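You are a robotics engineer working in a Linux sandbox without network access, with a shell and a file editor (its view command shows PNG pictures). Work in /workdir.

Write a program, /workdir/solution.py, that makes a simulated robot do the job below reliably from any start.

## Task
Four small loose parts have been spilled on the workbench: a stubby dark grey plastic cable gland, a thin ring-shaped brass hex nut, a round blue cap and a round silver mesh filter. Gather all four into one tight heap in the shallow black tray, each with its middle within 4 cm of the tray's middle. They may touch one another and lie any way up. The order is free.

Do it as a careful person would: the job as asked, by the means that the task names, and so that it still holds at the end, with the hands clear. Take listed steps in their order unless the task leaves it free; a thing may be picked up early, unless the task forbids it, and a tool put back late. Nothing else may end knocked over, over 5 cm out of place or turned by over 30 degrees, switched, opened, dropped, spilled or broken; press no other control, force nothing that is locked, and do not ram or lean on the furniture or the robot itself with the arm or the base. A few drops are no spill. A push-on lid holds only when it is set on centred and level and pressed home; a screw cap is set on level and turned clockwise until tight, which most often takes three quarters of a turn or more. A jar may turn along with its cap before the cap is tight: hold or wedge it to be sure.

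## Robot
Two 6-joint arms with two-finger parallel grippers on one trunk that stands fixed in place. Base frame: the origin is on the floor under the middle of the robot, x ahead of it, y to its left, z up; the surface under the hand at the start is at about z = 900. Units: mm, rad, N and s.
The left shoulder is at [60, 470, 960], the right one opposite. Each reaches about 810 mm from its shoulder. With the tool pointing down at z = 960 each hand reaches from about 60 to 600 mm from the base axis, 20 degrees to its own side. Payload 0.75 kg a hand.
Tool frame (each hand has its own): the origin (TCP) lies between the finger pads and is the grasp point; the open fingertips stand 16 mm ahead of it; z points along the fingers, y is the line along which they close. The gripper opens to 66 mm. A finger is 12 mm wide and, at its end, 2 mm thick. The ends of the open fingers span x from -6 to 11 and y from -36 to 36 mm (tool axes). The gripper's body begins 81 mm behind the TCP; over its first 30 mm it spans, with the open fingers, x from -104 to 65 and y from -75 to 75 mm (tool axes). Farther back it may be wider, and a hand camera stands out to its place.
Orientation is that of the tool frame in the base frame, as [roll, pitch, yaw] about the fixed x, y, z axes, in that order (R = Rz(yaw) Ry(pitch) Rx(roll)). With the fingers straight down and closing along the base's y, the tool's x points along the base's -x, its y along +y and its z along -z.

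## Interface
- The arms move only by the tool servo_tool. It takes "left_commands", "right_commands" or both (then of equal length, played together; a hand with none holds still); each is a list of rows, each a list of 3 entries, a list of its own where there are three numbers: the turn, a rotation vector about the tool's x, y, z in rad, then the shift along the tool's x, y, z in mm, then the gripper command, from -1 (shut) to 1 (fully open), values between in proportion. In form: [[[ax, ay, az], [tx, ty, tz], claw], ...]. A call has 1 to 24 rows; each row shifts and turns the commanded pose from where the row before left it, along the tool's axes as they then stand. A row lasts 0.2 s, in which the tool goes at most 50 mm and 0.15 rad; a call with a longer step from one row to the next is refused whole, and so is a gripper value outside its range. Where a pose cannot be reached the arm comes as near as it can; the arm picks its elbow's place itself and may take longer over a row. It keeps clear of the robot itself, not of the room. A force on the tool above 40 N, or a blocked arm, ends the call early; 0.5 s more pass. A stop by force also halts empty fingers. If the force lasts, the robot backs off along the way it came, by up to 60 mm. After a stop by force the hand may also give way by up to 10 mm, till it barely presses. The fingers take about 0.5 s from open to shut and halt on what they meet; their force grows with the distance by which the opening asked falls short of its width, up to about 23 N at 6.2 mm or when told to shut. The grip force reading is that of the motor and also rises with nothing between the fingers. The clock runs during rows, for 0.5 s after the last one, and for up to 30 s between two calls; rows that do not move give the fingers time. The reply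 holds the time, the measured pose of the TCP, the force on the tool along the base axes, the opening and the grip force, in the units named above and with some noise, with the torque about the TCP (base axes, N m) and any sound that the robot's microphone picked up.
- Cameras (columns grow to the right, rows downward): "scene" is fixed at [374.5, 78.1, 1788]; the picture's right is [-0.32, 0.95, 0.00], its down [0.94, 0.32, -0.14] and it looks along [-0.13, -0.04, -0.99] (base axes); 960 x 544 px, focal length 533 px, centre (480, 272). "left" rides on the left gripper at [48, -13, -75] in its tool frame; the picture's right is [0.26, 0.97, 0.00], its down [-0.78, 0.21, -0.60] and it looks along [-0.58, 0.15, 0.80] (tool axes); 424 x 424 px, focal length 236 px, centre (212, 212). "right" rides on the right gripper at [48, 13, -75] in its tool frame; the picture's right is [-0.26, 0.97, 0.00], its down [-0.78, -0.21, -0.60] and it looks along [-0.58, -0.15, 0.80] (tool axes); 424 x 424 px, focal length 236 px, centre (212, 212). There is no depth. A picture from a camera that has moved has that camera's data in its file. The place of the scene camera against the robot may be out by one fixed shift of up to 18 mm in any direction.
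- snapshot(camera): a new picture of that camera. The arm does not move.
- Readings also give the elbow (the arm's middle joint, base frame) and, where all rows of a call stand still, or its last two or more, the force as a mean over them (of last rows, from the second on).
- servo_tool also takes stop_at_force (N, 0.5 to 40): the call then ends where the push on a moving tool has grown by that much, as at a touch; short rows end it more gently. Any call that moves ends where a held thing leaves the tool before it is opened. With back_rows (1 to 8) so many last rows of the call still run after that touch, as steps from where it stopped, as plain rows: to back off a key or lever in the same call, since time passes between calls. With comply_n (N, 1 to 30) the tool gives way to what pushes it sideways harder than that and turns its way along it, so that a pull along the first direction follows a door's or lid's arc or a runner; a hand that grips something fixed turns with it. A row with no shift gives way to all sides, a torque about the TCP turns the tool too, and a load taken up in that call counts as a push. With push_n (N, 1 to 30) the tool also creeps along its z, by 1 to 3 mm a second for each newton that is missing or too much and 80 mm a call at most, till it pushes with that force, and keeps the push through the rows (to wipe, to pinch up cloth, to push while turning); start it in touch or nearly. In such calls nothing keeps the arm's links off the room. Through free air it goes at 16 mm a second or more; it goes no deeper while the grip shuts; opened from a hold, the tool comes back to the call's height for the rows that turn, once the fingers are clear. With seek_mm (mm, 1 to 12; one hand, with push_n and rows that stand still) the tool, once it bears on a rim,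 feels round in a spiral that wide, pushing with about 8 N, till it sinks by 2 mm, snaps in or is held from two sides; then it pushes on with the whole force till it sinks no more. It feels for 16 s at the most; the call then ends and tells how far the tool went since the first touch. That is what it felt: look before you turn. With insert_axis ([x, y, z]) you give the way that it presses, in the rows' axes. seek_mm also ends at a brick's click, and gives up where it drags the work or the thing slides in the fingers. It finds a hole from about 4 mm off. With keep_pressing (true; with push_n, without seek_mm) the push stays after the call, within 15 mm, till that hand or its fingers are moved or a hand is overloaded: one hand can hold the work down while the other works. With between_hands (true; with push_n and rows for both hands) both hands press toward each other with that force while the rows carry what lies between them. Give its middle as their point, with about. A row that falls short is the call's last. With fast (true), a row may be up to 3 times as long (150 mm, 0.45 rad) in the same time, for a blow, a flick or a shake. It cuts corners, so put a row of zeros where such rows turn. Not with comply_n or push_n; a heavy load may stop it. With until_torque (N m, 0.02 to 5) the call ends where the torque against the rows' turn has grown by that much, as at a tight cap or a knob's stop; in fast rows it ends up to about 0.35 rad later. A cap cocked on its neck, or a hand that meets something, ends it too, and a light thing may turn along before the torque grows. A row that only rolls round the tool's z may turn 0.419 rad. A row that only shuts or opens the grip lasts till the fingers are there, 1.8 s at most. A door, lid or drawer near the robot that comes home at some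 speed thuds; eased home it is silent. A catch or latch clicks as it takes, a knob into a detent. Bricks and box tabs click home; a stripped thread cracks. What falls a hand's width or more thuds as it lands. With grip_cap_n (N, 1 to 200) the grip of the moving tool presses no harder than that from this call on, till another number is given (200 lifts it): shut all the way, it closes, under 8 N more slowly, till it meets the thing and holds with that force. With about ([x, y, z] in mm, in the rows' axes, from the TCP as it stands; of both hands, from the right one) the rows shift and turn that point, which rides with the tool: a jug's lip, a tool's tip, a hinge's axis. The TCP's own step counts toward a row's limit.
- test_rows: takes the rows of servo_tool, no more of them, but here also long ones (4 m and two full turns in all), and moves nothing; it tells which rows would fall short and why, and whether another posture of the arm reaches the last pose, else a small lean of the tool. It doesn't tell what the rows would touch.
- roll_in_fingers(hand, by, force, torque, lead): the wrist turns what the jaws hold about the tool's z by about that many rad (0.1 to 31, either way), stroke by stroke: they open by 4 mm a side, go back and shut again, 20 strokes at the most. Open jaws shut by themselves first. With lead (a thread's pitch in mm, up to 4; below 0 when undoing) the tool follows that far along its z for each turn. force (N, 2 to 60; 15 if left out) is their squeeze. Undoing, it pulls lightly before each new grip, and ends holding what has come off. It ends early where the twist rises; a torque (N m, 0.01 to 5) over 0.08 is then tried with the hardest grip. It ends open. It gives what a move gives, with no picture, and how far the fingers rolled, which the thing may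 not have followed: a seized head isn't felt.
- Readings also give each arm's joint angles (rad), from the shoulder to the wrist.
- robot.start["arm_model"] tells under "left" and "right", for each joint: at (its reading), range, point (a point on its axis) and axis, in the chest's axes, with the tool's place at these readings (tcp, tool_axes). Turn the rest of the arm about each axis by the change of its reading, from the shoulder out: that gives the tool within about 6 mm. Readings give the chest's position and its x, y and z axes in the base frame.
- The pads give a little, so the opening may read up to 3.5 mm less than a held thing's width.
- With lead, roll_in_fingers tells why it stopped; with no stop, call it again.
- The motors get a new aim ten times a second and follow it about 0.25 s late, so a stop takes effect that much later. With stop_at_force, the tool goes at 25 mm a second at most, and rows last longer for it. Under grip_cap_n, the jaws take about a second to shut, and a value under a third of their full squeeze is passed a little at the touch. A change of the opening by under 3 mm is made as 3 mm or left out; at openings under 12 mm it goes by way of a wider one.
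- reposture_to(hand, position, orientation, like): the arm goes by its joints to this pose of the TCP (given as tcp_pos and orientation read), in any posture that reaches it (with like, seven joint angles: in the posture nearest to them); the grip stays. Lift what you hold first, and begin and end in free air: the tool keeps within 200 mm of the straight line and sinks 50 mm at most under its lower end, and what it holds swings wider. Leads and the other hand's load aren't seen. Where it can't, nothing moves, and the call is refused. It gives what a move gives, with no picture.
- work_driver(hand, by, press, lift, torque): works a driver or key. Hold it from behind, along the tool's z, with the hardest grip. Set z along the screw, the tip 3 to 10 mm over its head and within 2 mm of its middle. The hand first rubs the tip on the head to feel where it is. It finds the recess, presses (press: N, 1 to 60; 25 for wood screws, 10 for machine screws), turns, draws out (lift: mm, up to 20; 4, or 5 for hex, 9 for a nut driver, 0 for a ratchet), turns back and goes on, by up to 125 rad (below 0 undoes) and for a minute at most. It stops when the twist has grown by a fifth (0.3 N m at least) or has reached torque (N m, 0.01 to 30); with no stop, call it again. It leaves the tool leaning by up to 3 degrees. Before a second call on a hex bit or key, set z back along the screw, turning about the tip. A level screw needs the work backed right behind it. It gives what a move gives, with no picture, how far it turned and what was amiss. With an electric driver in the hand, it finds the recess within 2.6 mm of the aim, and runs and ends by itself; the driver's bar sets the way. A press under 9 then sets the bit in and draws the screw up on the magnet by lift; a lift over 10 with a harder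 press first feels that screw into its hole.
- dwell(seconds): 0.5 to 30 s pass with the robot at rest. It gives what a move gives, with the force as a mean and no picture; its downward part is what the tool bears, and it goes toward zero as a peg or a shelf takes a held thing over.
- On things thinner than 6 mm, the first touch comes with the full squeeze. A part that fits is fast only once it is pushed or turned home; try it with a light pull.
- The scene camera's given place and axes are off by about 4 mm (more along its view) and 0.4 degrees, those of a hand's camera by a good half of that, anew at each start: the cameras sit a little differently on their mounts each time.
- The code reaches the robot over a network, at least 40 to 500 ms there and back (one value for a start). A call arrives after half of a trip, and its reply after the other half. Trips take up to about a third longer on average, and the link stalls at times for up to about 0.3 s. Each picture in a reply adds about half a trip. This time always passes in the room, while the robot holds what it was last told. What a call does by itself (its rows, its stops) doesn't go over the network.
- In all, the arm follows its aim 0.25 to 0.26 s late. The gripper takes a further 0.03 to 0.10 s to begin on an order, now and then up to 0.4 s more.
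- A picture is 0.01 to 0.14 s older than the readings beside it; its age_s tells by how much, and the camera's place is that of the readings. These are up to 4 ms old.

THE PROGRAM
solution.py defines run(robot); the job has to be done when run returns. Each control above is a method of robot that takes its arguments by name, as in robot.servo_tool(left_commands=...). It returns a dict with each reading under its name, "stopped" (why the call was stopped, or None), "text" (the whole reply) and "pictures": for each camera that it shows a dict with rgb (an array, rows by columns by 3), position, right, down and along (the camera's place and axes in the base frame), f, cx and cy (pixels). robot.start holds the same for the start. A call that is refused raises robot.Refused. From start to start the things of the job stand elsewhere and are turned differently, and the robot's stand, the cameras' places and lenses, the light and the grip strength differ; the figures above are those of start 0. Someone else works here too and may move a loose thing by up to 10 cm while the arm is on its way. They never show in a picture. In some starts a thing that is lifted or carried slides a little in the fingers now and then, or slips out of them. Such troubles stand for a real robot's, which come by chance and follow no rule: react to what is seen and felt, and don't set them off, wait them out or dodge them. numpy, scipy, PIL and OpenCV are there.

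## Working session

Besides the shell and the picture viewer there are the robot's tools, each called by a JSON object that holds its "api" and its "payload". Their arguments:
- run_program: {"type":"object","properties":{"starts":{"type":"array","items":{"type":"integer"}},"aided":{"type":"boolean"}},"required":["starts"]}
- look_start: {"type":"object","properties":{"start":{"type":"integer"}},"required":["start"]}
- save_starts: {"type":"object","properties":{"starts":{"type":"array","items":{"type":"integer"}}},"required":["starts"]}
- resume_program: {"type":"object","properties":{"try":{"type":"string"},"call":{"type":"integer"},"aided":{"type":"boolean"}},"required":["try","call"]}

Start 0 reads:
clock: 0.0
left_tcp_pos: [292.3, 200.8, 1112.7]
left_orientation: [3.136, -0.005, 3.141]
left_ft_force: [1.0, -0.4, 0.6]
left_moment: [0.02, 0.01, 0.01]
left_gripper_width: 66.0
left_finger_force: 0.0
left_joint angles: [0.859, 0.007, 0.0, 1.388, 0.0, 1.756, 0.859]
left_elbow: [100.0, 423.0, 1260.0]
right_tcp_pos: [282.0, -68.2, 1070.5]
right_orientation: [-3.131, -0.005, -3.141]
right_ft_force: [-0.4, -0.7, -0.2]
right_moment: [-0.02, 0.0, 0.04]
right_gripper_width: 66.0
right_finger_force: 0.1
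right_joint angles: [1.066, 0.379, 0.0, 1.012, 0.0, 1.761, 1.065]
right_elbow: [139.9, -324.0, 1216.9]
chest position: [0.1, 0.0, 960.0]
chest axes: [[1.0, -0.0002, 0.0], [0.0002, 1.0, 0.0], [0.0, 0.0, 1.0]]
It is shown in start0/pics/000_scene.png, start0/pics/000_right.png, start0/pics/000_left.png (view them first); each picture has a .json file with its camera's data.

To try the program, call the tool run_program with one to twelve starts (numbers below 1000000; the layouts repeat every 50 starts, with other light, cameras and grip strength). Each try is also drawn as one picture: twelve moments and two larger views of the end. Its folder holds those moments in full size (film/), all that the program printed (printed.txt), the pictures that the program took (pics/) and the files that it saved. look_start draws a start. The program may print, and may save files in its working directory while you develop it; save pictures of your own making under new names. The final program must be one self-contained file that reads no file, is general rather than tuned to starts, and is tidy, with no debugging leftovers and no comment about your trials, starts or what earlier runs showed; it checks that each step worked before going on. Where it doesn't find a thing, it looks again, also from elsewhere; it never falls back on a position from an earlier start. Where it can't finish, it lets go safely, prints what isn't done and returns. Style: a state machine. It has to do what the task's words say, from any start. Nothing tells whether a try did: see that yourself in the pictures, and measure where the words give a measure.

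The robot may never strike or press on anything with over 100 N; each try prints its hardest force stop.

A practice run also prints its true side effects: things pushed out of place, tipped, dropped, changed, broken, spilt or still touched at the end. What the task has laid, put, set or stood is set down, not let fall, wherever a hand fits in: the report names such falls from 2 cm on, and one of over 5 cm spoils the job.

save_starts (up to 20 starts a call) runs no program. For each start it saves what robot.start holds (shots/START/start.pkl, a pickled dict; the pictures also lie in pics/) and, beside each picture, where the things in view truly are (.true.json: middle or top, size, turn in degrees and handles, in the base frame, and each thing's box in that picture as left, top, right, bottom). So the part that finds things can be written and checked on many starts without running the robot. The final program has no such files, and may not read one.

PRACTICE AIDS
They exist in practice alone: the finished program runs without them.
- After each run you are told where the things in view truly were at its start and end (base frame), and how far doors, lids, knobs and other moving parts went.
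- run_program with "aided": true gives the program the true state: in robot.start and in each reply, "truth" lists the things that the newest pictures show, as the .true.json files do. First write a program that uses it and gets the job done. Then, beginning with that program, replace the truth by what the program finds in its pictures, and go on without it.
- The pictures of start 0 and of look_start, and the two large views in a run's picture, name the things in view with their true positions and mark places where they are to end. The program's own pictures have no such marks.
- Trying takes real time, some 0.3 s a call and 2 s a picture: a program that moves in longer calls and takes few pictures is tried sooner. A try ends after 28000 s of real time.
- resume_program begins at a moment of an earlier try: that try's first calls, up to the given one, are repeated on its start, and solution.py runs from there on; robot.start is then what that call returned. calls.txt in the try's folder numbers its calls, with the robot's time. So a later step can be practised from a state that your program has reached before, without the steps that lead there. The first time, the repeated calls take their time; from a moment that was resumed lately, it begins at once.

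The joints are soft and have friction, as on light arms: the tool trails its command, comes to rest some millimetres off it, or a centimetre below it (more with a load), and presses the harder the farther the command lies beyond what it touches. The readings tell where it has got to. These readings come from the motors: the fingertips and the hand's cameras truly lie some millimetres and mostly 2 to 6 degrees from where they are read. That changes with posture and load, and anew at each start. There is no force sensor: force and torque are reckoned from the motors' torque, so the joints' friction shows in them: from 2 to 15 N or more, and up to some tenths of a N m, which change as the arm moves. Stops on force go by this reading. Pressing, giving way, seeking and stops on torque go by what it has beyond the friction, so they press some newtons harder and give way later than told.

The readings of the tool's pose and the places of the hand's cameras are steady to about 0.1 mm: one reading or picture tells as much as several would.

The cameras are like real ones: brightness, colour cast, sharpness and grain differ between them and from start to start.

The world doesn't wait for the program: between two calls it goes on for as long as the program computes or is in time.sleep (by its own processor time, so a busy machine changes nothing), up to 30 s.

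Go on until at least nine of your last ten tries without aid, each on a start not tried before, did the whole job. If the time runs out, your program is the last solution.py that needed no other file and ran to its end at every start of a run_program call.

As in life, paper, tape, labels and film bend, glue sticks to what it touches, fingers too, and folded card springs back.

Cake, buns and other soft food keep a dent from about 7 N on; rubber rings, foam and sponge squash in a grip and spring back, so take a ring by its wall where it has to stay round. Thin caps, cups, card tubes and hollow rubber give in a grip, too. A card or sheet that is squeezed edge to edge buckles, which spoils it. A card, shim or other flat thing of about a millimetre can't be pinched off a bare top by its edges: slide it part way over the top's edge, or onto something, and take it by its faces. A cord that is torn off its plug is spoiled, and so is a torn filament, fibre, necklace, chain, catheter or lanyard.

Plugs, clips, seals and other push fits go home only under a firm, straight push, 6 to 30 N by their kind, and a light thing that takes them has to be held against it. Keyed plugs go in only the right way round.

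```bash
cd /workdir; ls -laR . | head -50; cat start0/pics/*.json; nproc; python3 -c "import cv2, scipy, numpy; print(cv2.__version__, scipy.__version__, numpy.__version__)"; pip list 2>/dev/null
```

```text
.:
total 16
drwxr-xr-x  4 agent agent 4096 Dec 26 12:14 .
drwxr-xr-x 22 root  root  4096 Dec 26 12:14 ..
drwxr-xr-x  2 agent agent 4096 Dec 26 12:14 pics
drwxr-xr-x  3 agent agent 4096 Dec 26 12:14 start0

./pics:
total 8
drwxr-xr-x 2 agent agent 4096 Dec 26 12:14 .
drwxr-xr-x 4 agent agent 4096 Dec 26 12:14 ..

./start0:
total 12
drwxr-xr-x 3 agent agent 4096 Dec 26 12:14 .
drwxr-xr-x 4 agent agent 4096 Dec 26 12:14 ..
drwxr-xr-x 2 agent agent 4096 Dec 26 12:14 pics

./start0/pics:
total 1260
drwxr-xr-x 2 agent agent   4096 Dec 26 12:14 .
drwxr-xr-x 3 agent agent   4096 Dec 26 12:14 ..
-rw-r--r-- 1 agent agent    196 Jan  1  1970 000_left.json
-rw-r--r-- 1 agent agent 247490 Jan  1  1970 000_left.png
-rw-r--r-- 1 agent agent    198 Jan  1  1970 000_right.json
-rw-r--r-- 1 agent agent 233558 Jan  1  1970 000_right.png
-rw-r--r-- 1 agent agent    194 Jan  1  1970 000_scene.json
-rw-r--r-- 1 agent agent 778705 Jan  1  1970 000_scene.png
{"position": [245.6, 188.0, 1187.8], "right": [-0.2558, 0.9667, 0.0063], "down": [0.7788, 0.2022, 0.5938], "along": [0.5728, 0.1569, -0.8045], "f": 235.8, "cx": 212.0, "cy": 212.0, "age_s": 0.115}{"position": [234.1, -54.1, 1144.9], "right": [0.2565, 0.9665, -0.0114], "down": [0.7787, -0.1997, 0.5948], "along": [0.5726, -0.1615, -0.8038], "f": 235.8, "cx": 212.0, "cy": 212.0, "age_s": 0.116}{"position": [374.5, 78.1, 1788.0], "right": [-0.3194, 0.9476, 0.0], "down": [0.9389, 0.3165, -0.1351], "along": [-0.128, -0.0432, -0.9908], "f": 533.2, "cx": 480.0, "cy": 272.0, "age_s": 0.101}2
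4.12.0 1.16.1 2.3.5
```

View /workdir/start0/pics/000_scene.png

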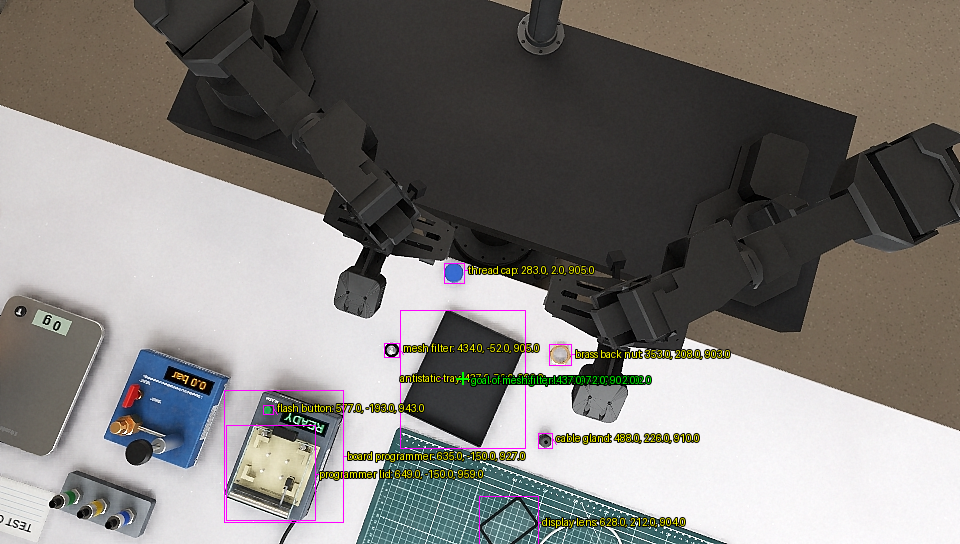

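View /workdir/start0/pics/000_right.png

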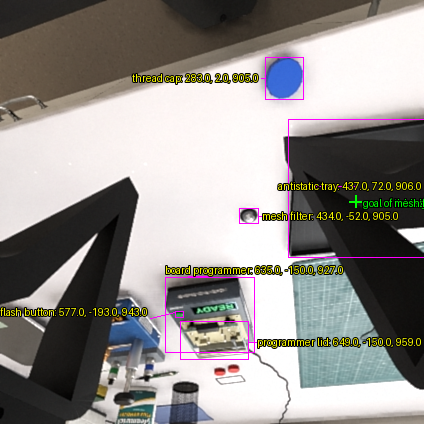

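View /workdir/start0/pics/000_left.png

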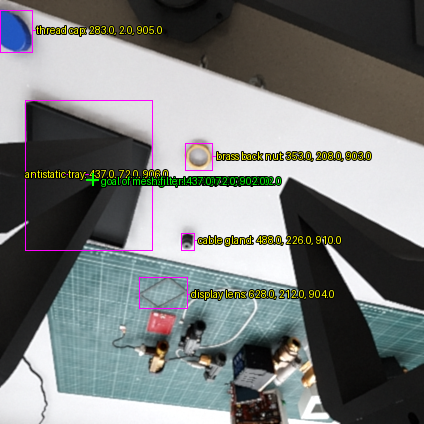

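{"api": "save_starts", "payload": {"starts": [0,1,2,3,4,5,6,7,8,9,10,11,12,13,14,15,16,17,18,19]}}

```text
shots/0: start.pkl, pics/000_scene.true.json, pics/000_right.true.json, pics/000_left.true.json
shots/1: start.pkl, pics/000_scene.true.json, pics/000_right.true.json, pics/000_left.true.json
shots/2: start.pkl, pics/000_scene.true.json, pics/000_right.true.json, pics/000_left.true.json
shots/3: start.pkl, pics/000_scene.true.json, pics/000_right.true.json, pics/000_left.true.json
shots/4: start.pkl, pics/000_scene.true.json, pics/000_right.true.json, pics/000_left.true.json
shots/5: start.pkl, pics/000_scene.true.json, pics/000_right.true.json, pics/000_left.true.json
shots/6: start.pkl, pics/000_scene.true.json, pics/000_right.true.json, pics/000_left.true.json
shots/7: start.pkl, pics/000_scene.true.json, pics/000_right.true.json, pics/000_left.true.json
shots/8: start.pkl, pics/000_scene.true.json, pics/000_right.true.json, pics/000_left.true.json
shots/9: start.pkl, pics/000_scene.true.json, pics/000_right.true.json, pics/000_left.true.json
shots/10: start.pkl, pics/000_scene.true.json, pics/000_right.true.json, pics/000_left.true.json
shots/11: start.pkl, pics/000_scene.true.json, pics/000_right.true.json, pics/000_left.true.json
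shots/12: start.pkl, pics/000_scene.true.json, pics/000_right.true.json, pics/000_left.true.json
shots/13: start.pkl, pics/000_scene.true.json, pics/000_right.true.json, pics/000_left.true.json
shots/14: start.pkl, pics/000_scene.true.json, pics/000_right.true.json, pics/000_left.true.json
shots/15: start.pkl, pics/000_scene.true.json, pics/000_right.true.json, pics/000_left.true.json
shots/16: start.pkl, pics/000_scene.true.json, pics/000_right.true.json, pics/000_left.true.json
shots/17: start.pkl, pics/000_scene.true.json, pics/000_right.true.json, pics/000_left.true.json
shots/18: start.pkl, pics/000_scene.true.json, pics/000_right.true.json, pics/000_left.true.json
shots/19: start.pkl, pics/000_scene.true.json, pics/000_right.true.json, pics/000_left.true.json
```

```bash
cd /workdir; ls -R shots/0; cat shots/0/pics/000_scene.true.json; echo; python3 -c "
import pickle
s=pickle.load(open('shots/0/start.pkl','rb'))
for k,v in s.items():
    if k=='pictures':
        for c,p in v.items(): print(c,{a:(b if a!='rgb' else (b.shape,b.dtype)) for a,b in p.items()})
    else: print(k,repr(v))
"
```

```text
shots/0:
pics
start.pkl

shots/0/pics:
000_left.json
000_left.png
000_left.true.json
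000_right.json
000_right.png
000_right.true.json
000_scene.json
000_scene.png
000_scene.true.json
{"time_s": 0.0, "things": [{"name": "brass back nut", "centre": [353.0, 208.0, 903.0], "size": [31.0, 36.0, 6.0], "yaw": -172.0, "tilt": 0, "foot_top_z": [900.0, 906.0], "box": [549, 344, 571, 365]}, {"name": "antistatic tray", "top": [437.0, 72.0, 902.0], "size": [168.0, 132.0], "yaw": 174.0}, {"name": "cable gland", "centre": [488.0, 226.0, 910.0], "size": [19.0, 22.0, 20.0], "yaw": 105.0, "tilt": 0, "foot_top_z": [900.0, 920.0], "box": [538, 433, 552, 448]}, {"name": "thread cap", "centre": [283.0, 2.0, 905.0], "size": [31.0, 30.0, 11.0], "yaw": 159.0, "tilt": 0, "foot_top_z": [900.0, 911.0], "box": [444, 263, 464, 283]}, {"name": "mesh filter", "centre": [434.0, -52.0, 905.0], "size": [24.0, 24.0, 11.0], "yaw": 91.0, "tilt": 0, "foot_top_z": [900.0, 911.0], "box": [384, 343, 399, 357]}, {"name": "antistatic tray", "centre": [437.0, 72.0, 906.0], "size": [176.0, 140.0, 12.0], "yaw": 174.0, "tilt": 0, "foot_top_z": [900.0, 912.0], "box": [400, 310, 525, 448]}, {"name": "flash button", "centre": [577.0, -193.0, 943.0], "handles": [[577.0, -193.0, 945.0]], "moves": "slides", "axis": [0.0, 0.0, -1.0], "now": -0.0, "shut_open": [0.0, 2.0], "box": [263, 405, 273, 414]}, {"name": "programmer lid", "centre": [649.0, -150.0, 959.0], "handles": [[593.0, -150.0, 960.0]], "moves": "turns", "axis": [0.0, 1.0, 0.0], "pivot": [704.0, -150.0, 956.0], "now": -0.0, "shut_open": [0.0, 105.0], "box": [226, 425, 315, 520]}, {"name": "board programmer", "centre": [635.0, -150.0, 927.0], "size": [124.0, 160.0, 55.0], "yaw": -90.0, "tilt": 0, "foot_top_z": [900.0, 955.0], "box": [224, 390, 343, 522]}, {"name": "display lens", "centre": [628.0, 212.0, 904.0], "size": [80.0, 54.0, 2.0], "yaw": 145.0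, "tilt": 0, "foot_top_z": [903.0, 905.0], "box": [479, 496, 538, 544]}]}
stopped None
text 'clock: 0.0\nleft_tcp_pos: [292.3, 200.8, 1112.7]\nleft_orientation: [3.136, -0.005, 3.141]\nleft_ft_force: [1.0, -0.4, 0.6]\nleft_moment: [0.02, 0.01, 0.01]\nleft_gripper_width: 66.0\nleft_finger_force: 0.0\nleft_joint angles: [0.859, 0.007, 0.0, 1.388, 0.0, 1.756, 0.859]\nleft_elbow: [100.0, 423.0, 1260.0]\nright_tcp_pos: [282.0, -68.2, 1070.5]\nright_orientation: [-3.131, -0.005, -3.141]\nright_ft_force: [-0.4, -0.7, -0.2]\nright_moment: [-0.02, 0.0, 0.04]\nright_gripper_width: 66.0\nright_finger_force: 0.1\nright_joint angles: [1.066, 0.379, 0.0, 1.012, 0.0, 1.761, 1.065]\nright_elbow: [139.9, -324.0, 1216.9]\nchest position: [0.1, 0.0, 960.0]\nchest axes: [[1.0, -0.0002, 0.0], [0.0002, 1.0, 0.0], [0.0, 0.0, 1.0]]'
clock 0.0
left_tcp_pos [292.3, 200.8, 1112.7]
left_orientation [3.136, -0.005, 3.141]
left_ft_force [1.0, -0.4, 0.6]
left_moment [0.02, 0.01, 0.01]
left_gripper_width 66.0
left_finger_force 0.0
left_joint angles [0.859, 0.007, 0.0, 1.388, 0.0, 1.756, 0.859]
left_elbow [100.0, 423.0, 1260.0]
right_tcp_pos [282.0, -68.2, 1070.5]
right_orientation [-3.131, -0.005, -3.141]
right_ft_force [-0.4, -0.7, -0.2]
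right_moment [-0.02, 0.0, 0.04]
right_gripper_width 66.0
right_finger_force 0.1
right_joint angles [1.066, 0.379, 0.0, 1.012, 0.0, 1.761, 1.065]
right_elbow [139.9, -324.0, 1216.9]
chest position [0.1, 0.0, 960.0]
chest axes [[1.0, -0.0002, 0.0], [0.0002, 1.0, 0.0], [0.0, 0.0, 1.0]]
scene {'position': array([ 374.5,   78.1, 1788. ]), 'right': array([-0.3194,  0.9476,  0.    ]), 'down': array([ 0.9389,  0.3165, -0.1351]), 'along': array([-0.128 , -0.0432, -0.9908]), 'f': 533.2, 'cx': 480.0, 'cy': 272.0, 'age_s': 0.101, 'rgb': ((544, 960, 3), dtype('uint8'))}
right {'position': array([ 234.1,  -54.1, 1144.9]), 'right': array([ 0.2565,  0.9665, -0.0114]), 'down': array([ 0.7787, -0.1997,  0.5948]), 'along': array([ 0.5726, -0.1615, -0.8038]), 'f': 235.8, 'cx': 212.0, 'cy': 212.0, 'age_s': 0.116, 'rgb': ((424, 424, 3), dtype('uint8'))}
left {'position': array([ 245.6,  188. , 1187.8]), 'right': array([-0.2558,  0.9667,  0.0063]), 'down': array([0.7788, 0.2022, 0.5938]), 'along': array([ 0.5728,  0.1569, -0.8045]), 'f': 235.8, 'cx': 212.0, 'cy': 212.0, 'age_s': 0.115, 'rgb': ((424, 424, 3), dtype('uint8'))}
arm_model {'left': {'at': [0.85853, 0.00716, 0.0, 1.38736, 0.0007, 1.75493, 0.8587], 'range': [[-3.05433, 3.05433], [-1.81514, 1.22173], [0.0, 0.0], [0.03491, 3.10669], [-3.05433, 3.05433], [-1.8326, 2.19911], [-3.05433, 3.05433]], 'point': [[60.0, 470.0, -48.1], [60.0, 470.0, 0.0], [60.0, 470.0, 0.0], [100.3, 423.3, 299.6], [229.0, 274.3, 334.7], [293.3, 199.8, 352.2], [292.8, 200.4, 247.5]], 'axis': [[0.0, 0.0, -1.0], [0.7569, 0.6536, 0.0], [0.0, 0.0, 0.0], [0.7569, 0.6536, 0.0], [-0.6434, 0.7451, -0.1755], [0.7569, 0.6535, -0.0007], [0.0057, -0.0055, 1.0]], 'slides': [False, False, False, False, False, False, False], 'tcp': [292.3, 200.9, 152.5], 'tool_axes': [[-1.0, -0.001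, 0.0049], [-0.0009, 1.0, 0.0055], [-0.0049, 0.0055, -1.0]]}, 'right': {'at': [1.0664, 0.37891, 0.0, 1.01299, 0.00017, 1.76156, 1.06535], 'range': [[-3.05433, 3.05433], [-1.81514, 1.22173], [0.0, 0.0], [0.03491, 3.10669], [-3.05433, 3.05433], [-1.8326, 2.19911], [-3.05433, 3.05433]], 'point': [[60.0, -470.0, -48.0], [60.0, -470.0, 0.0], [60.0, -470.0, 0.0], [140.4, -324.4, 256.7], [235.5, -152.1, 292.3], [283.0, -65.9, 310.1], [282.4, -67.0, 205.3]], 'axis': [[0.0, 0.0, 1.0], [-0.8755, 0.4832, 0.0], [0.0, 0.0, 0.0], [-0.8755, 0.4832, 0.0], [0.4755, 0.8615, 0.1779], [-0.8755, 0.4832, 0.0002], [-0.006, -0.0103, -0.9999]], 'slides': [False, False, False, False, False, False, False], 'tcp': [281.9, -68.0, 110.3], 'tool_axes': [[-1.0, -0.0003, 0.0052], [-0.0004, 0.9999, -0.0103], [-0.0052, -0.0103, -0.9999]]}}
```

{"api": "save_starts", "payload": {"starts": [20,21,22,23,24,25,26,27,28,29]}}

```text
shots/20: start.pkl, pics/000_scene.true.json, pics/000_right.true.json, pics/000_left.true.json
shots/21: start.pkl, pics/000_scene.true.json, pics/000_right.true.json, pics/000_left.true.json
shots/22: start.pkl, pics/000_scene.true.json, pics/000_right.true.json, pics/000_left.true.json
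shots/23: start.pkl, pics/000_scene.true.json, pics/000_right.true.json, pics/000_left.true.json
shots/24: start.pkl, pics/000_scene.true.json, pics/000_right.true.json, pics/000_left.true.json
shots/25: start.pkl, pics/000_scene.true.json, pics/000_right.true.json, pics/000_left.true.json
shots/26: start.pkl, pics/000_scene.true.json, pics/000_right.true.json, pics/000_left.true.json
shots/27: start.pkl, pics/000_scene.true.json, pics/000_right.true.json, pics/000_left.true.json
shots/28: start.pkl, pics/000_scene.true.json, pics/000_right.true.json, pics/000_left.true.json
shots/29: start.pkl, pics/000_scene.true.json, pics/000_right.true.json, pics/000_left.true.json
```

```bash
cd /workdir; cat > ov.py <<'E'
import pickle, json, numpy as np, cv2, sys
from PIL import Image
ids=[int(a) for a in sys.argv[2:]]
ims=[]
for i in ids:
    s=pickle.load(open(f'shots/{i}/start.pkl','rb'))
    im=s['pictures']['scene']['rgb'].copy()
    cv2.putText(im,str(i),(10,40),0,1.3,(255,0,0),3)
    ims.append(im)
rows=[np.hstack(ims[k:k+2]) for k in range(0,len(ims),2)]
Image.fromarray(np.vstack(rows)).save(sys.argv[1])
E
python3 ov.py /tmp/a.png 1 2 3 4 5 6;python3 ov.py /tmp/b.png 7 8 9 10 11 12
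python3 - <<'E'
import pickle, json, numpy as np
for i in range(20):
    s=pickle.load(open(f'/workdir/shots/{i}/start.pkl','rb'))
    t=json.load(open(f'/workdir/shots/{i}/pics/000_scene.true.json'))['things']
    print(i,'L',s['left_tcp_pos'],'R',s['right_tcp_pos'],'chest',s['chest position'], 'cam',s['pictures']['scene']['position'],s['pictures']['scene']['f'])
    for x in t:
        if 'size' in x and 'centre' in x: print('    ',x['name'],x['centre'],x['size'],x['yaw'],x['tilt'],x['foot_top_z'])
E
```

```text
0 L [292.3, 200.8, 1112.7] R [282.0, -68.2, 1070.5] chest [0.1, 0.0, 960.0] cam [ 374.5   78.1 1788. ] 533.2
     brass back nut [353.0, 208.0, 903.0] [31.0, 36.0, 6.0] -172.0 0 [900.0, 906.0]
     cable gland [488.0, 226.0, 910.0] [19.0, 22.0, 20.0] 105.0 0 [900.0, 920.0]
     thread cap [283.0, 2.0, 905.0] [31.0, 30.0, 11.0] 159.0 0 [900.0, 911.0]
     mesh filter [434.0, -52.0, 905.0] [24.0, 24.0, 11.0] 91.0 0 [900.0, 911.0]
     antistatic tray [437.0, 72.0, 906.0] [176.0, 140.0, 12.0] 174.0 0 [900.0, 912.0]
     board programmer [635.0, -150.0, 927.0] [124.0, 160.0, 55.0] -90.0 0 [900.0, 955.0]
     display lens [628.0, 212.0, 904.0] [80.0, 54.0, 2.0] 145.0 0 [903.0, 905.0]
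1 L [303.9, 742.2, 1093.9] R [273.8, -94.6, 1108.2] chest [0.0, -0.1, 959.9] cam [ 172.6  290.8 1988.1] 747.3
     brass back nut [541.0, 164.0, 903.0] [31.0, 36.0, 6.0] -55.0 0 [900.0, 906.0]
     cable gland [528.0, 221.0, 910.0] [19.0, 22.0, 20.0] 149.0 0 [900.0, 920.0]
     thread cap [375.0, 9.0, 905.0] [31.0, 30.0, 11.0] 99.0 0 [900.0, 911.0]
     mesh filter [424.0, -181.0, 905.0] [24.0, 24.0, 11.0] -7.0 0 [900.0, 911.0]
     antistatic tray [506.0, 9.0, 906.0] [176.0, 140.0, 12.0] -96.0 0 [900.0, 912.0]
     failed resin print [627.0, 914.0, 917.0] [80.0, 39.0, 34.0] -65.0 0 [900.0, 934.0]
2 L [274.0, 94.7, 1070.9] R [262.7, -123.2, 1110.9] chest [0.0, -0.2, 960.1] cam [ 536.7 -106.1 1744.1] 582.0
     brass back nut [455.0, 149.0, 903.0] [31.0, 36.0, 6.0] -37.0 0 [900.0, 906.0]
     cable gland [301.0, 97.0, 910.0] [19.0, 22.0, 20.0] -168.0 0 [900.0, 920.0]
     thread cap [316.0, -31.0, 905.0] [31.0, 30.0, 11.0] -26.0 0 [900.0, 911.0]
     mesh filter [462.0, -171.0, 905.0] [24.0, 24.0, 11.0] 132.0 0 [900.0, 911.0]
     antistatic tray [433.0, -15.0, 906.0] [176.0, 140.0, 12.0] -87.0 0 [900.0, 912.0]
     display lens [628.0, 112.0, 904.0] [80.0, 54.0, 2.0] 145.0 0 [903.0, 905.0]
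     board programmer [635.0, -250.0, 927.0] [124.0, 160.0, 55.0] -90.0 0 [900.0, 955.0]
3 L [272.8, 98.2, 1070.5] R [303.8, -182.2, 1103.3] chest [0.0, 0.1, 960.0] cam [ 408.8 -170.3 1784.5] 596.3
     brass back nut [387.0, 160.0, 903.0] [31.0, 36.0, 6.0] -80.0 0 [900.0, 906.0]
     cable gland [321.0, 21.0, 910.0] [19.0, 22.0, 20.0] -178.0 0 [900.0, 920.0]
     thread cap [421.0, -126.0, 905.0] [31.0, 30.0, 11.0] 157.0 0 [900.0, 911.0]
     mesh filter [471.0, -206.0, 905.0] [24.0, 24.0, 11.0] -73.0 0 [900.0, 911.0]
     antistatic tray [430.0, 0.0, 906.0] [176.0, 140.0, 12.0] -90.0 0 [900.0, 912.0]
     board programmer [635.0, -250.0, 927.0] [124.0, 160.0, 55.0] -90.0 0 [900.0, 955.0]
     display lens [628.0, 112.0, 904.0] [80.0, 54.0, 2.0] 145.0 0 [903.0, 905.0]
4 L [401.2, 330.9, 1071.9] R [289.0, -25.3, 1070.2] chest [-0.1, 0.0, 960.0] cam [ 512.7   64.7 1843.3] 747.3
     brass back nut [429.0, 375.0, 903.0] [31.0, 36.0, 6.0] 27.0 0 [900.0, 906.0]
     cable gland [311.0, 360.0, 910.0] [19.0, 22.0, 20.0] 1.0 0 [900.0, 920.0]
     thread cap [311.0, -76.0, 905.0] [31.0, 30.0, 11.0] 73.0 0 [900.0, 911.0]
     mesh filter [327.0, -172.0, 905.0] [24.0, 24.0, 11.0] -15.0 0 [900.0, 911.0]
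     antistatic tray [357.0, 206.0, 906.0] [176.0, 140.0, 12.0] 78.0 0 [900.0, 912.0]
     display lens [628.0, 212.0, 904.0] [80.0, 54.0, 2.0] 145.0 0 [903.0, 905.0]
     grey printed turbine body [731.0, 293.0, 921.0] [36.0, 44.0, 100.0] 97.0 90 [903.0, 939.0]
     circuit board [721.0, 225.0, 906.0] [70.0, 51.0, 7.0] 0.0 0 [903.0, 910.0]
     brass check valve [705.0, 500.0, 925.0] [45.0, 35.0, 72.0] 96.0 90 [903.0, 947.0]
     printed meter cover [665.0, 573.0, 928.0] [87.0, 64.0, 51.0] 2.0 0 [903.0, 954.0]
     board programmer [635.0, -150.0, 927.0] [124.0, 160.0, 55.0] -90.0 0 [900.0, 955.0]
     four-pin plug [767.0, 152.0, 905.0] [4.0, 11.0, 27.0] 20.0 90 [903.0, 907.0]
5 L [346.1, 235.4, 1071.6] R [279.1, -80.3, 1070.4] chest [0.1, 0.2, 960.0] cam [ 493.4  298.8 1776.3] 598.9
     brass back nut [407.0, 284.0, 903.0] [31.0, 36.0, 6.0] 34.0 0 [900.0, 906.0]
     cable gland [473.0, 258.0, 910.0] [19.0, 22.0, 20.0] 50.0 0 [900.0, 920.0]
     thread cap [372.0, -116.0, 905.0] [31.0, 30.0, 11.0] 170.0 0 [900.0, 911.0]
     mesh filter [431.0, -87.0, 905.0] [24.0, 24.0, 11.0] 166.0 0 [900.0, 911.0]
     antistatic tray [477.0, 96.0, 906.0] [176.0, 140.0, 12.0] 2.0 0 [900.0, 912.0]
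     display lens [678.0, 162.0, 904.0] [80.0, 54.0, 2.0] 145.0 0 [903.0, 905.0]
6 L [267.3, 113.0, 1097.8] R [308.8, -173.9, 1071.6] chest [0.1, 0.1, 960.0] cam [ 333.7  105.  1790.1] 597.4
     brass back nut [420.0, 205.0, 903.0] [31.0, 36.0, 6.0] -89.0 0 [900.0, 906.0]
     cable gland [381.0, 163.0, 910.0] [19.0, 22.0, 20.0] -18.0 0 [900.0, 920.0]
     thread cap [353.0, -181.0, 905.0] [31.0, 30.0, 11.0] -48.0 0 [900.0, 911.0]
     mesh filter [406.0, -208.0, 905.0] [24.0, 24.0, 11.0] -50.0 0 [900.0, 911.0]
     antistatic tray [471.0, -70.0, 906.0] [176.0, 140.0, 12.0] -90.0 0 [900.0, 912.0]
     board programmer [635.0, -300.0, 927.0] [124.0, 160.0, 55.0] -90.0 0 [900.0, 955.0]
     display lens [628.0, 62.0, 904.0] [80.0, 54.0, 2.0] 145.0 0 [903.0, 905.0]
7 L [349.7, 692.6, 1090.6] R [304.4, -181.6, 1072.6] chest [-0.0, -0.1, 959.9] cam [ 967.5 -316.2 1522.9] 747.3
     brass back nut [506.0, 170.0, 903.0] [31.0, 36.0, 6.0] 75.0 0 [900.0, 906.0]
     cable gland [341.0, 194.0, 910.0] [19.0, 22.0, 20.0] 91.0 0 [900.0, 920.0]
     thread cap [308.0, -250.0, 905.0] [31.0, 30.0, 11.0] 11.0 0 [900.0, 911.0]
     mesh filter [338.0, -301.0, 905.0] [24.0, 24.0, 11.0] -45.0 0 [900.0, 911.0]
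     antistatic tray [401.0, 13.0, 906.0] [176.0, 140.0, 12.0] 137.0 0 [900.0, 912.0]
     failed resin print [577.0, 864.0, 917.0] [80.0, 39.0, 34.0] -65.0 0 [900.0, 934.0]
     board programmer [635.0, -300.0, 927.0] [124.0, 160.0, 55.0] -90.0 0 [900.0, 955.0]
     display lens [628.0, 62.0, 904.0] [80.0, 54.0, 2.0] 145.0 0 [903.0, 905.0]
     printed meter cover [665.0, 423.0, 928.0] [87.0, 64.0, 51.0] 2.0 0 [903.0, 954.0]
8 L [313.1, 732.5, 1061.0] R [272.4, -99.4, 1096.9] chest [-0.2, -0.2, 960.0] cam [ 343.8  158.2 1985.2] 747.3
     brass back nut [524.0, 207.0, 903.0] [31.0, 36.0, 6.0] 135.0 0 [900.0, 906.0]
     cable gland [532.0, 146.0, 910.0] [19.0, 22.0, 20.0] 159.0 0 [900.0, 920.0]
     thread cap [351.0, -20.0, 905.0] [31.0, 30.0, 11.0] -106.0 0 [900.0, 911.0]
     mesh filter [434.0, -185.0, 905.0] [24.0, 24.0, 11.0] 80.0 0 [900.0, 911.0]
     antistatic tray [489.0, -17.0, 906.0] [176.0, 140.0, 12.0] 108.0 0 [900.0, 912.0]
     failed resin print [627.0, 914.0, 917.0] [80.0, 39.0, 34.0] -65.0 0 [900.0, 934.0]
9 L [313.3, 166.0, 1072.0] R [277.5, -85.6, 1070.6] chest [0.2, -0.0, 960.0] cam [ 460.1  -61.2 1804.4] 747.3
     brass back nut [451.0, 247.0, 903.0] [31.0, 36.0, 6.0] -1.0 0 [900.0, 906.0]
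     cable gland [430.0, 187.0, 910.0] [19.0, 22.0, 20.0] -145.0 0 [900.0, 920.0]
     thread cap [299.0, -68.0, 905.0] [31.0, 30.0, 11.0] -7.0 0 [900.0, 911.0]
     mesh filter [319.0, -190.0, 905.0] [24.0, 24.0, 11.0] 78.0 0 [900.0, 911.0]
     antistatic tray [444.0, 37.0, 906.0] [176.0, 140.0, 12.0] -79.0 0 [900.0, 912.0]
     display lens [628.0, 162.0, 904.0] [80.0, 54.0, 2.0] 145.0 0 [903.0, 905.0]
     board programmer [635.0, -200.0, 927.0] [124.0, 160.0, 55.0] -90.0 0 [900.0, 955.0]
     probe lead plug [699.0, 214.0, 905.0] [4.0, 6.0, 18.0] 176.0 90 [903.0, 907.0]
     circuit board [721.0, 175.0, 906.0] [70.0, 51.0, 7.0] 0.0 0 [903.0, 910.0]
10 L [293.6, 199.1, 1126.9] R [279.5, -77.3, 1070.2] chest [0.2, 0.1, 960.0] cam [ 536.4  -97.8 1797.7] 747.3
     brass back nut [401.0, 270.0, 903.0] [31.0, 36.0, 6.0] 118.0 0 [900.0, 906.0]
     cable gland [487.0, 218.0, 910.0] [19.0, 22.0, 20.0] -102.0 0 [900.0, 920.0]
     thread cap [423.0, -105.0, 905.0] [31.0, 30.0, 11.0] 65.0 0 [900.0, 911.0]
     mesh filter [345.0, -228.0, 905.0] [24.0, 24.0, 11.0] -145.0 0 [900.0, 911.0]
     antistatic tray [427.0, 71.0, 906.0] [176.0, 140.0, 12.0] 84.0 0 [900.0, 912.0]
     display lens [628.0, 162.0, 904.0] [80.0, 54.0, 2.0] 145.0 0 [903.0, 905.0]
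     board programmer [635.0, -200.0, 927.0] [124.0, 160.0, 55.0] -90.0 0 [900.0, 955.0]
11 L [271.9, 227.0, 1159.4] R [290.0, -15.1, 1069.5] chest [-0.1, -0.1, 960.0] cam [ 575.1  194.6 1723.5] 670.4
     brass back nut [436.0, 285.0, 903.0] [31.0, 36.0, 6.0] -104.0 0 [900.0, 906.0]
     cable gland [333.0, 291.0, 910.0] [19.0, 22.0, 20.0] -14.0 0 [900.0, 920.0]
     thread cap [417.0, -47.0, 905.0] [31.0, 30.0, 11.0] -145.0 0 [900.0, 911.0]
     mesh filter [365.0, -34.0, 905.0] [24.0, 24.0, 11.0] -110.0 0 [900.0, 911.0]
     antistatic tray [445.0, 128.0, 906.0] [176.0, 140.0, 12.0] -177.0 0 [900.0, 912.0]
     board programmer [635.0, -150.0, 927.0] [124.0, 160.0, 55.0] -90.0 0 [900.0, 955.0]
     display lens [628.0, 212.0, 904.0] [80.0, 54.0, 2.0] 145.0 0 [903.0, 905.0]
12 L [265.5, 118.1, 1094.9] R [281.5, -68.6, 1070.2] chest [-0.0, 0.0, 959.7] cam [ 423.   236.1 1774.5] 604.8
     brass back nut [462.0, 221.0, 903.0] [31.0, 36.0, 6.0] 70.0 0 [900.0, 906.0]
     cable gland [404.0, 256.0, 910.0] [19.0, 22.0, 20.0] -93.0 0 [900.0, 920.0]
     thread cap [310.0, -130.0, 905.0] [31.0, 30.0, 11.0] -10.0 0 [900.0, 911.0]
     mesh filter [436.0, -189.0, 905.0] [24.0, 24.0, 11.0] 144.0 0 [900.0, 911.0]
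     antistatic tray [365.0, 24.0, 906.0] [176.0, 140.0, 12.0] 101.0 0 [900.0, 912.0]
     board programmer [635.0, -200.0, 927.0] [124.0, 160.0, 55.0] -90.0 0 [900.0, 955.0]
     display lens [628.0, 162.0, 904.0] [80.0, 54.0, 2.0] 145.0 0 [903.0, 905.0]
13 L [350.6, 228.8, 1071.8] R [289.4, -25.0, 1069.7] chest [-0.1, -0.1, 960.0] cam [ 553.5  200.2 1787.9] 614.1
     brass back nut [435.0, 312.0, 903.0] [31.0, 36.0, 6.0] -7.0 0 [900.0, 906.0]
     cable gland [353.0, 300.0, 910.0] [19.0, 22.0, 20.0] -25.0 0 [900.0, 920.0]
     thread cap [310.0, 82.0, 905.0] [31.0, 30.0, 11.0] 38.0 0 [900.0, 911.0]
     mesh filter [450.0, -211.0, 905.0] [24.0, 24.0, 11.0] 77.0 0 [900.0, 911.0]
     antistatic tray [450.0, 57.0, 906.0] [176.0, 140.0, 12.0] -93.0 0 [900.0, 912.0]
     display lens [628.0, 162.0, 904.0] [80.0, 54.0, 2.0] 145.0 0 [903.0, 905.0]
     circuit board [721.0, 175.0, 906.0] [70.0, 51.0, 7.0] 0.0 0 [903.0, 910.0]
     grey printed turbine body [731.0, 243.0, 921.0] [36.0, 44.0, 100.0] 97.0 90 [903.0, 939.0]
     board programmer [635.0, -200.0, 927.0] [124.0, 160.0, 55.0] -90.0 0 [900.0, 955.0]
     brass check valve [705.0, 450.0, 925.0] [45.0, 35.0, 72.0] 96.0 90 [903.0, 947.0]
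14 L [343.8, 699.1, 1059.9] R [305.6, -179.2, 1071.9] chest [-0.0, -0.2, 960.0] cam [ 422.8  537.  1935.3] 747.3
     brass back nut [405.0, 150.0, 903.0] [31.0, 36.0, 6.0] -124.0 0 [900.0, 906.0]
     cable gland [296.0, 214.0, 910.0] [19.0, 22.0, 20.0] 38.0 0 [900.0, 920.0]
     thread cap [291.0, -195.0, 905.0] [31.0, 30.0, 11.0] 79.0 0 [900.0, 911.0]
     mesh filter [347.0, -249.0, 905.0] [24.0, 24.0, 11.0] -74.0 0 [900.0, 911.0]
     antistatic tray [356.0, -36.0, 906.0] [176.0, 140.0, 12.0] -11.0 0 [900.0, 912.0]
     failed resin print [577.0, 864.0, 917.0] [80.0, 39.0, 34.0] -65.0 0 [900.0, 934.0]
     board programmer [635.0, -300.0, 927.0] [124.0, 160.0, 55.0] -90.0 0 [900.0, 955.0]
     display lens [628.0, 62.0, 904.0] [80.0, 54.0, 2.0] 145.0 0 [903.0, 905.0]
     printed meter cover [665.0, 423.0, 928.0] [87.0, 64.0, 51.0] 2.0 0 [903.0, 954.0]
15 L [300.2, 189.0, 1109.3] R [285.6, -48.5, 1098.2] chest [-0.1, -0.1, 960.0] cam [ 518.7  234.7 2193.1] 714.4
     brass back nut [508.0, 333.0, 903.0] [31.0, 36.0, 6.0] 156.0 0 [900.0, 906.0]
     cable gland [367.0, 287.0, 910.0] [19.0, 22.0, 20.0] -50.0 0 [900.0, 920.0]
     thread cap [285.0, -91.0, 905.0] [31.0, 30.0, 11.0] 16.0 0 [900.0, 911.0]
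     mesh filter [283.0, -157.0, 905.0] [24.0, 24.0, 11.0] 8.0 0 [900.0, 911.0]
     antistatic tray [426.0, 84.0, 906.0] [176.0, 140.0, 12.0] 95.0 0 [900.0, 912.0]
     display lens [628.0, 212.0, 904.0] [80.0, 54.0, 2.0] 145.0 0 [903.0, 905.0]
     board programmer [635.0, -150.0, 927.0] [124.0, 160.0, 55.0] -90.0 0 [900.0, 955.0]
16 L [398.1, 277.1, 1071.2] R [281.9, -69.1, 1070.6] chest [-0.2, -0.1, 960.0] cam [ 336.1 -275.8 1796.2] 573.6
     brass back nut [534.0, 285.0, 903.0] [31.0, 36.0, 6.0] 101.0 0 [900.0, 906.0]
     cable gland [357.0, 292.0, 910.0] [19.0, 22.0, 20.0] 47.0 0 [900.0, 920.0]
     thread cap [410.0, -147.0, 905.0] [31.0, 30.0, 11.0] 44.0 0 [900.0, 911.0]
     mesh filter [453.0, -227.0, 905.0] [24.0, 24.0, 11.0] -149.0 0 [900.0, 911.0]
     antistatic tray [442.0, 45.0, 906.0] [176.0, 140.0, 12.0] -88.0 0 [900.0, 912.0]
     display lens [678.0, 162.0, 904.0] [80.0, 54.0, 2.0] 145.0 0 [903.0, 905.0]
     probe lead plug [749.0, 214.0, 905.0] [4.0, 6.0, 18.0] 176.0 90 [903.0, 907.0]
     grey printed turbine body [781.0, 242.0, 921.0] [36.0, 44.0, 100.0] 97.0 90 [903.0, 939.0]
     circuit board [771.0, 175.0, 906.0] [70.0, 51.0, 7.0] 0.0 0 [903.0, 910.0]
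     brass check valve [755.0, 450.0, 925.0] [45.0, 35.0, 72.0] 96.0 90 [903.0, 947.0]
     printed meter cover [715.0, 523.0, 928.0] [87.0, 64.0, 51.0] 2.0 0 [903.0, 954.0]
17 L [303.8, 741.0, 1059.3] R [280.0, -74.8, 1069.9] chest [-0.1, -0.0, 960.0] cam [ 494.9  541.  1950.9] 746.5
     brass back nut [498.0, 249.0, 903.0] [31.0, 36.0, 6.0] -78.0 0 [900.0, 906.0]
     cable gland [419.0, 198.0, 910.0] [19.0, 22.0, 20.0] -172.0 0 [900.0, 920.0]
     thread cap [309.0, -101.0, 905.0] [31.0, 30.0, 11.0] 176.0 0 [900.0, 911.0]
     mesh filter [343.0, -194.0, 905.0] [24.0, 24.0, 11.0] 128.0 0 [900.0, 911.0]
     antistatic tray [422.0, 27.0, 906.0] [176.0, 140.0, 12.0] -90.0 0 [900.0, 912.0]
     failed resin print [577.0, 964.0, 917.0] [80.0, 39.0, 34.0] -65.0 0 [900.0, 934.0]
     board programmer [635.0, -200.0, 927.0] [124.0, 160.0, 55.0] -90.0 0 [900.0, 955.0]
     printed meter cover [665.0, 523.0, 928.0] [87.0, 64.0, 51.0] 2.0 0 [903.0, 954.0]
18 L [293.9, 198.6, 1120.5] R [287.1, -39.4, 1069.5] chest [-0.0, -0.0, 959.9] cam [ 520.6  -67.4 2190.6] 747.3
     brass back nut [476.0, 347.0, 903.0] [31.0, 36.0, 6.0] -149.0 0 [900.0, 906.0]
     cable gland [363.0, 346.0, 910.0] [19.0, 22.0, 20.0] -21.0 0 [900.0, 920.0]
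     thread cap [281.0, -154.0, 905.0] [31.0, 30.0, 11.0] 63.0 0 [900.0, 911.0]
     mesh filter [456.0, -158.0, 905.0] [24.0, 24.0, 11.0] 106.0 0 [900.0, 911.0]
     antistatic tray [406.0, 77.0, 906.0] [176.0, 140.0, 12.0] -39.0 0 [900.0, 912.0]
     display lens [628.0, 162.0, 904.0] [80.0, 54.0, 2.0] 145.0 0 [903.0, 905.0]
     board programmer [635.0, -200.0, 927.0] [124.0, 160.0, 55.0] -90.0 0 [900.0, 955.0]
19 L [387.1, 306.8, 1072.1] R [286.8, -41.5, 1070.3] chest [-0.1, 0.1, 960.0] cam [ 339.4  -11.8 1807.7] 649.3
     brass back nut [507.0, 325.0, 903.0] [31.0, 36.0, 6.0] -38.0 0 [900.0, 906.0]
     cable gland [497.0, 257.0, 910.0] [19.0, 22.0, 20.0] -83.0 0 [900.0, 920.0]
     thread cap [400.0, -85.0, 905.0] [31.0, 30.0, 11.0] -30.0 0 [900.0, 911.0]
     mesh filter [473.0, -14.0, 905.0] [24.0, 24.0, 11.0] -24.0 0 [900.0, 911.0]
     antistatic tray [439.0, 137.0, 906.0] [176.0, 140.0, 12.0] 172.0 0 [900.0, 912.0]
     display lens [628.0, 212.0, 904.0] [80.0, 54.0, 2.0] 145.0 0 [903.0, 905.0]
     probe lead plug [699.0, 265.0, 905.0] [4.0, 6.0, 18.0] 176.0 90 [903.0, 907.0]
     grey printed turbine body [731.0, 293.0, 921.0] [36.0, 44.0, 100.0] 97.0 90 [903.0, 939.0]
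     circuit board [721.0, 225.0, 906.0] [70.0, 51.0, 7.0] 0.0 0 [903.0, 910.0]
     board programmer [635.0, -150.0, 927.0] [124.0, 160.0, 55.0] -90.0 0 [900.0, 955.0]
     brass check valve [705.0, 500.0, 925.0] [45.0, 35.0, 72.0] 96.0 90 [903.0, 947.0]
     printed meter cover [665.0, 573.0, 928.0] [87.0, 64.0, 51.0] 2.0 0 [903.0, 954.0]
```

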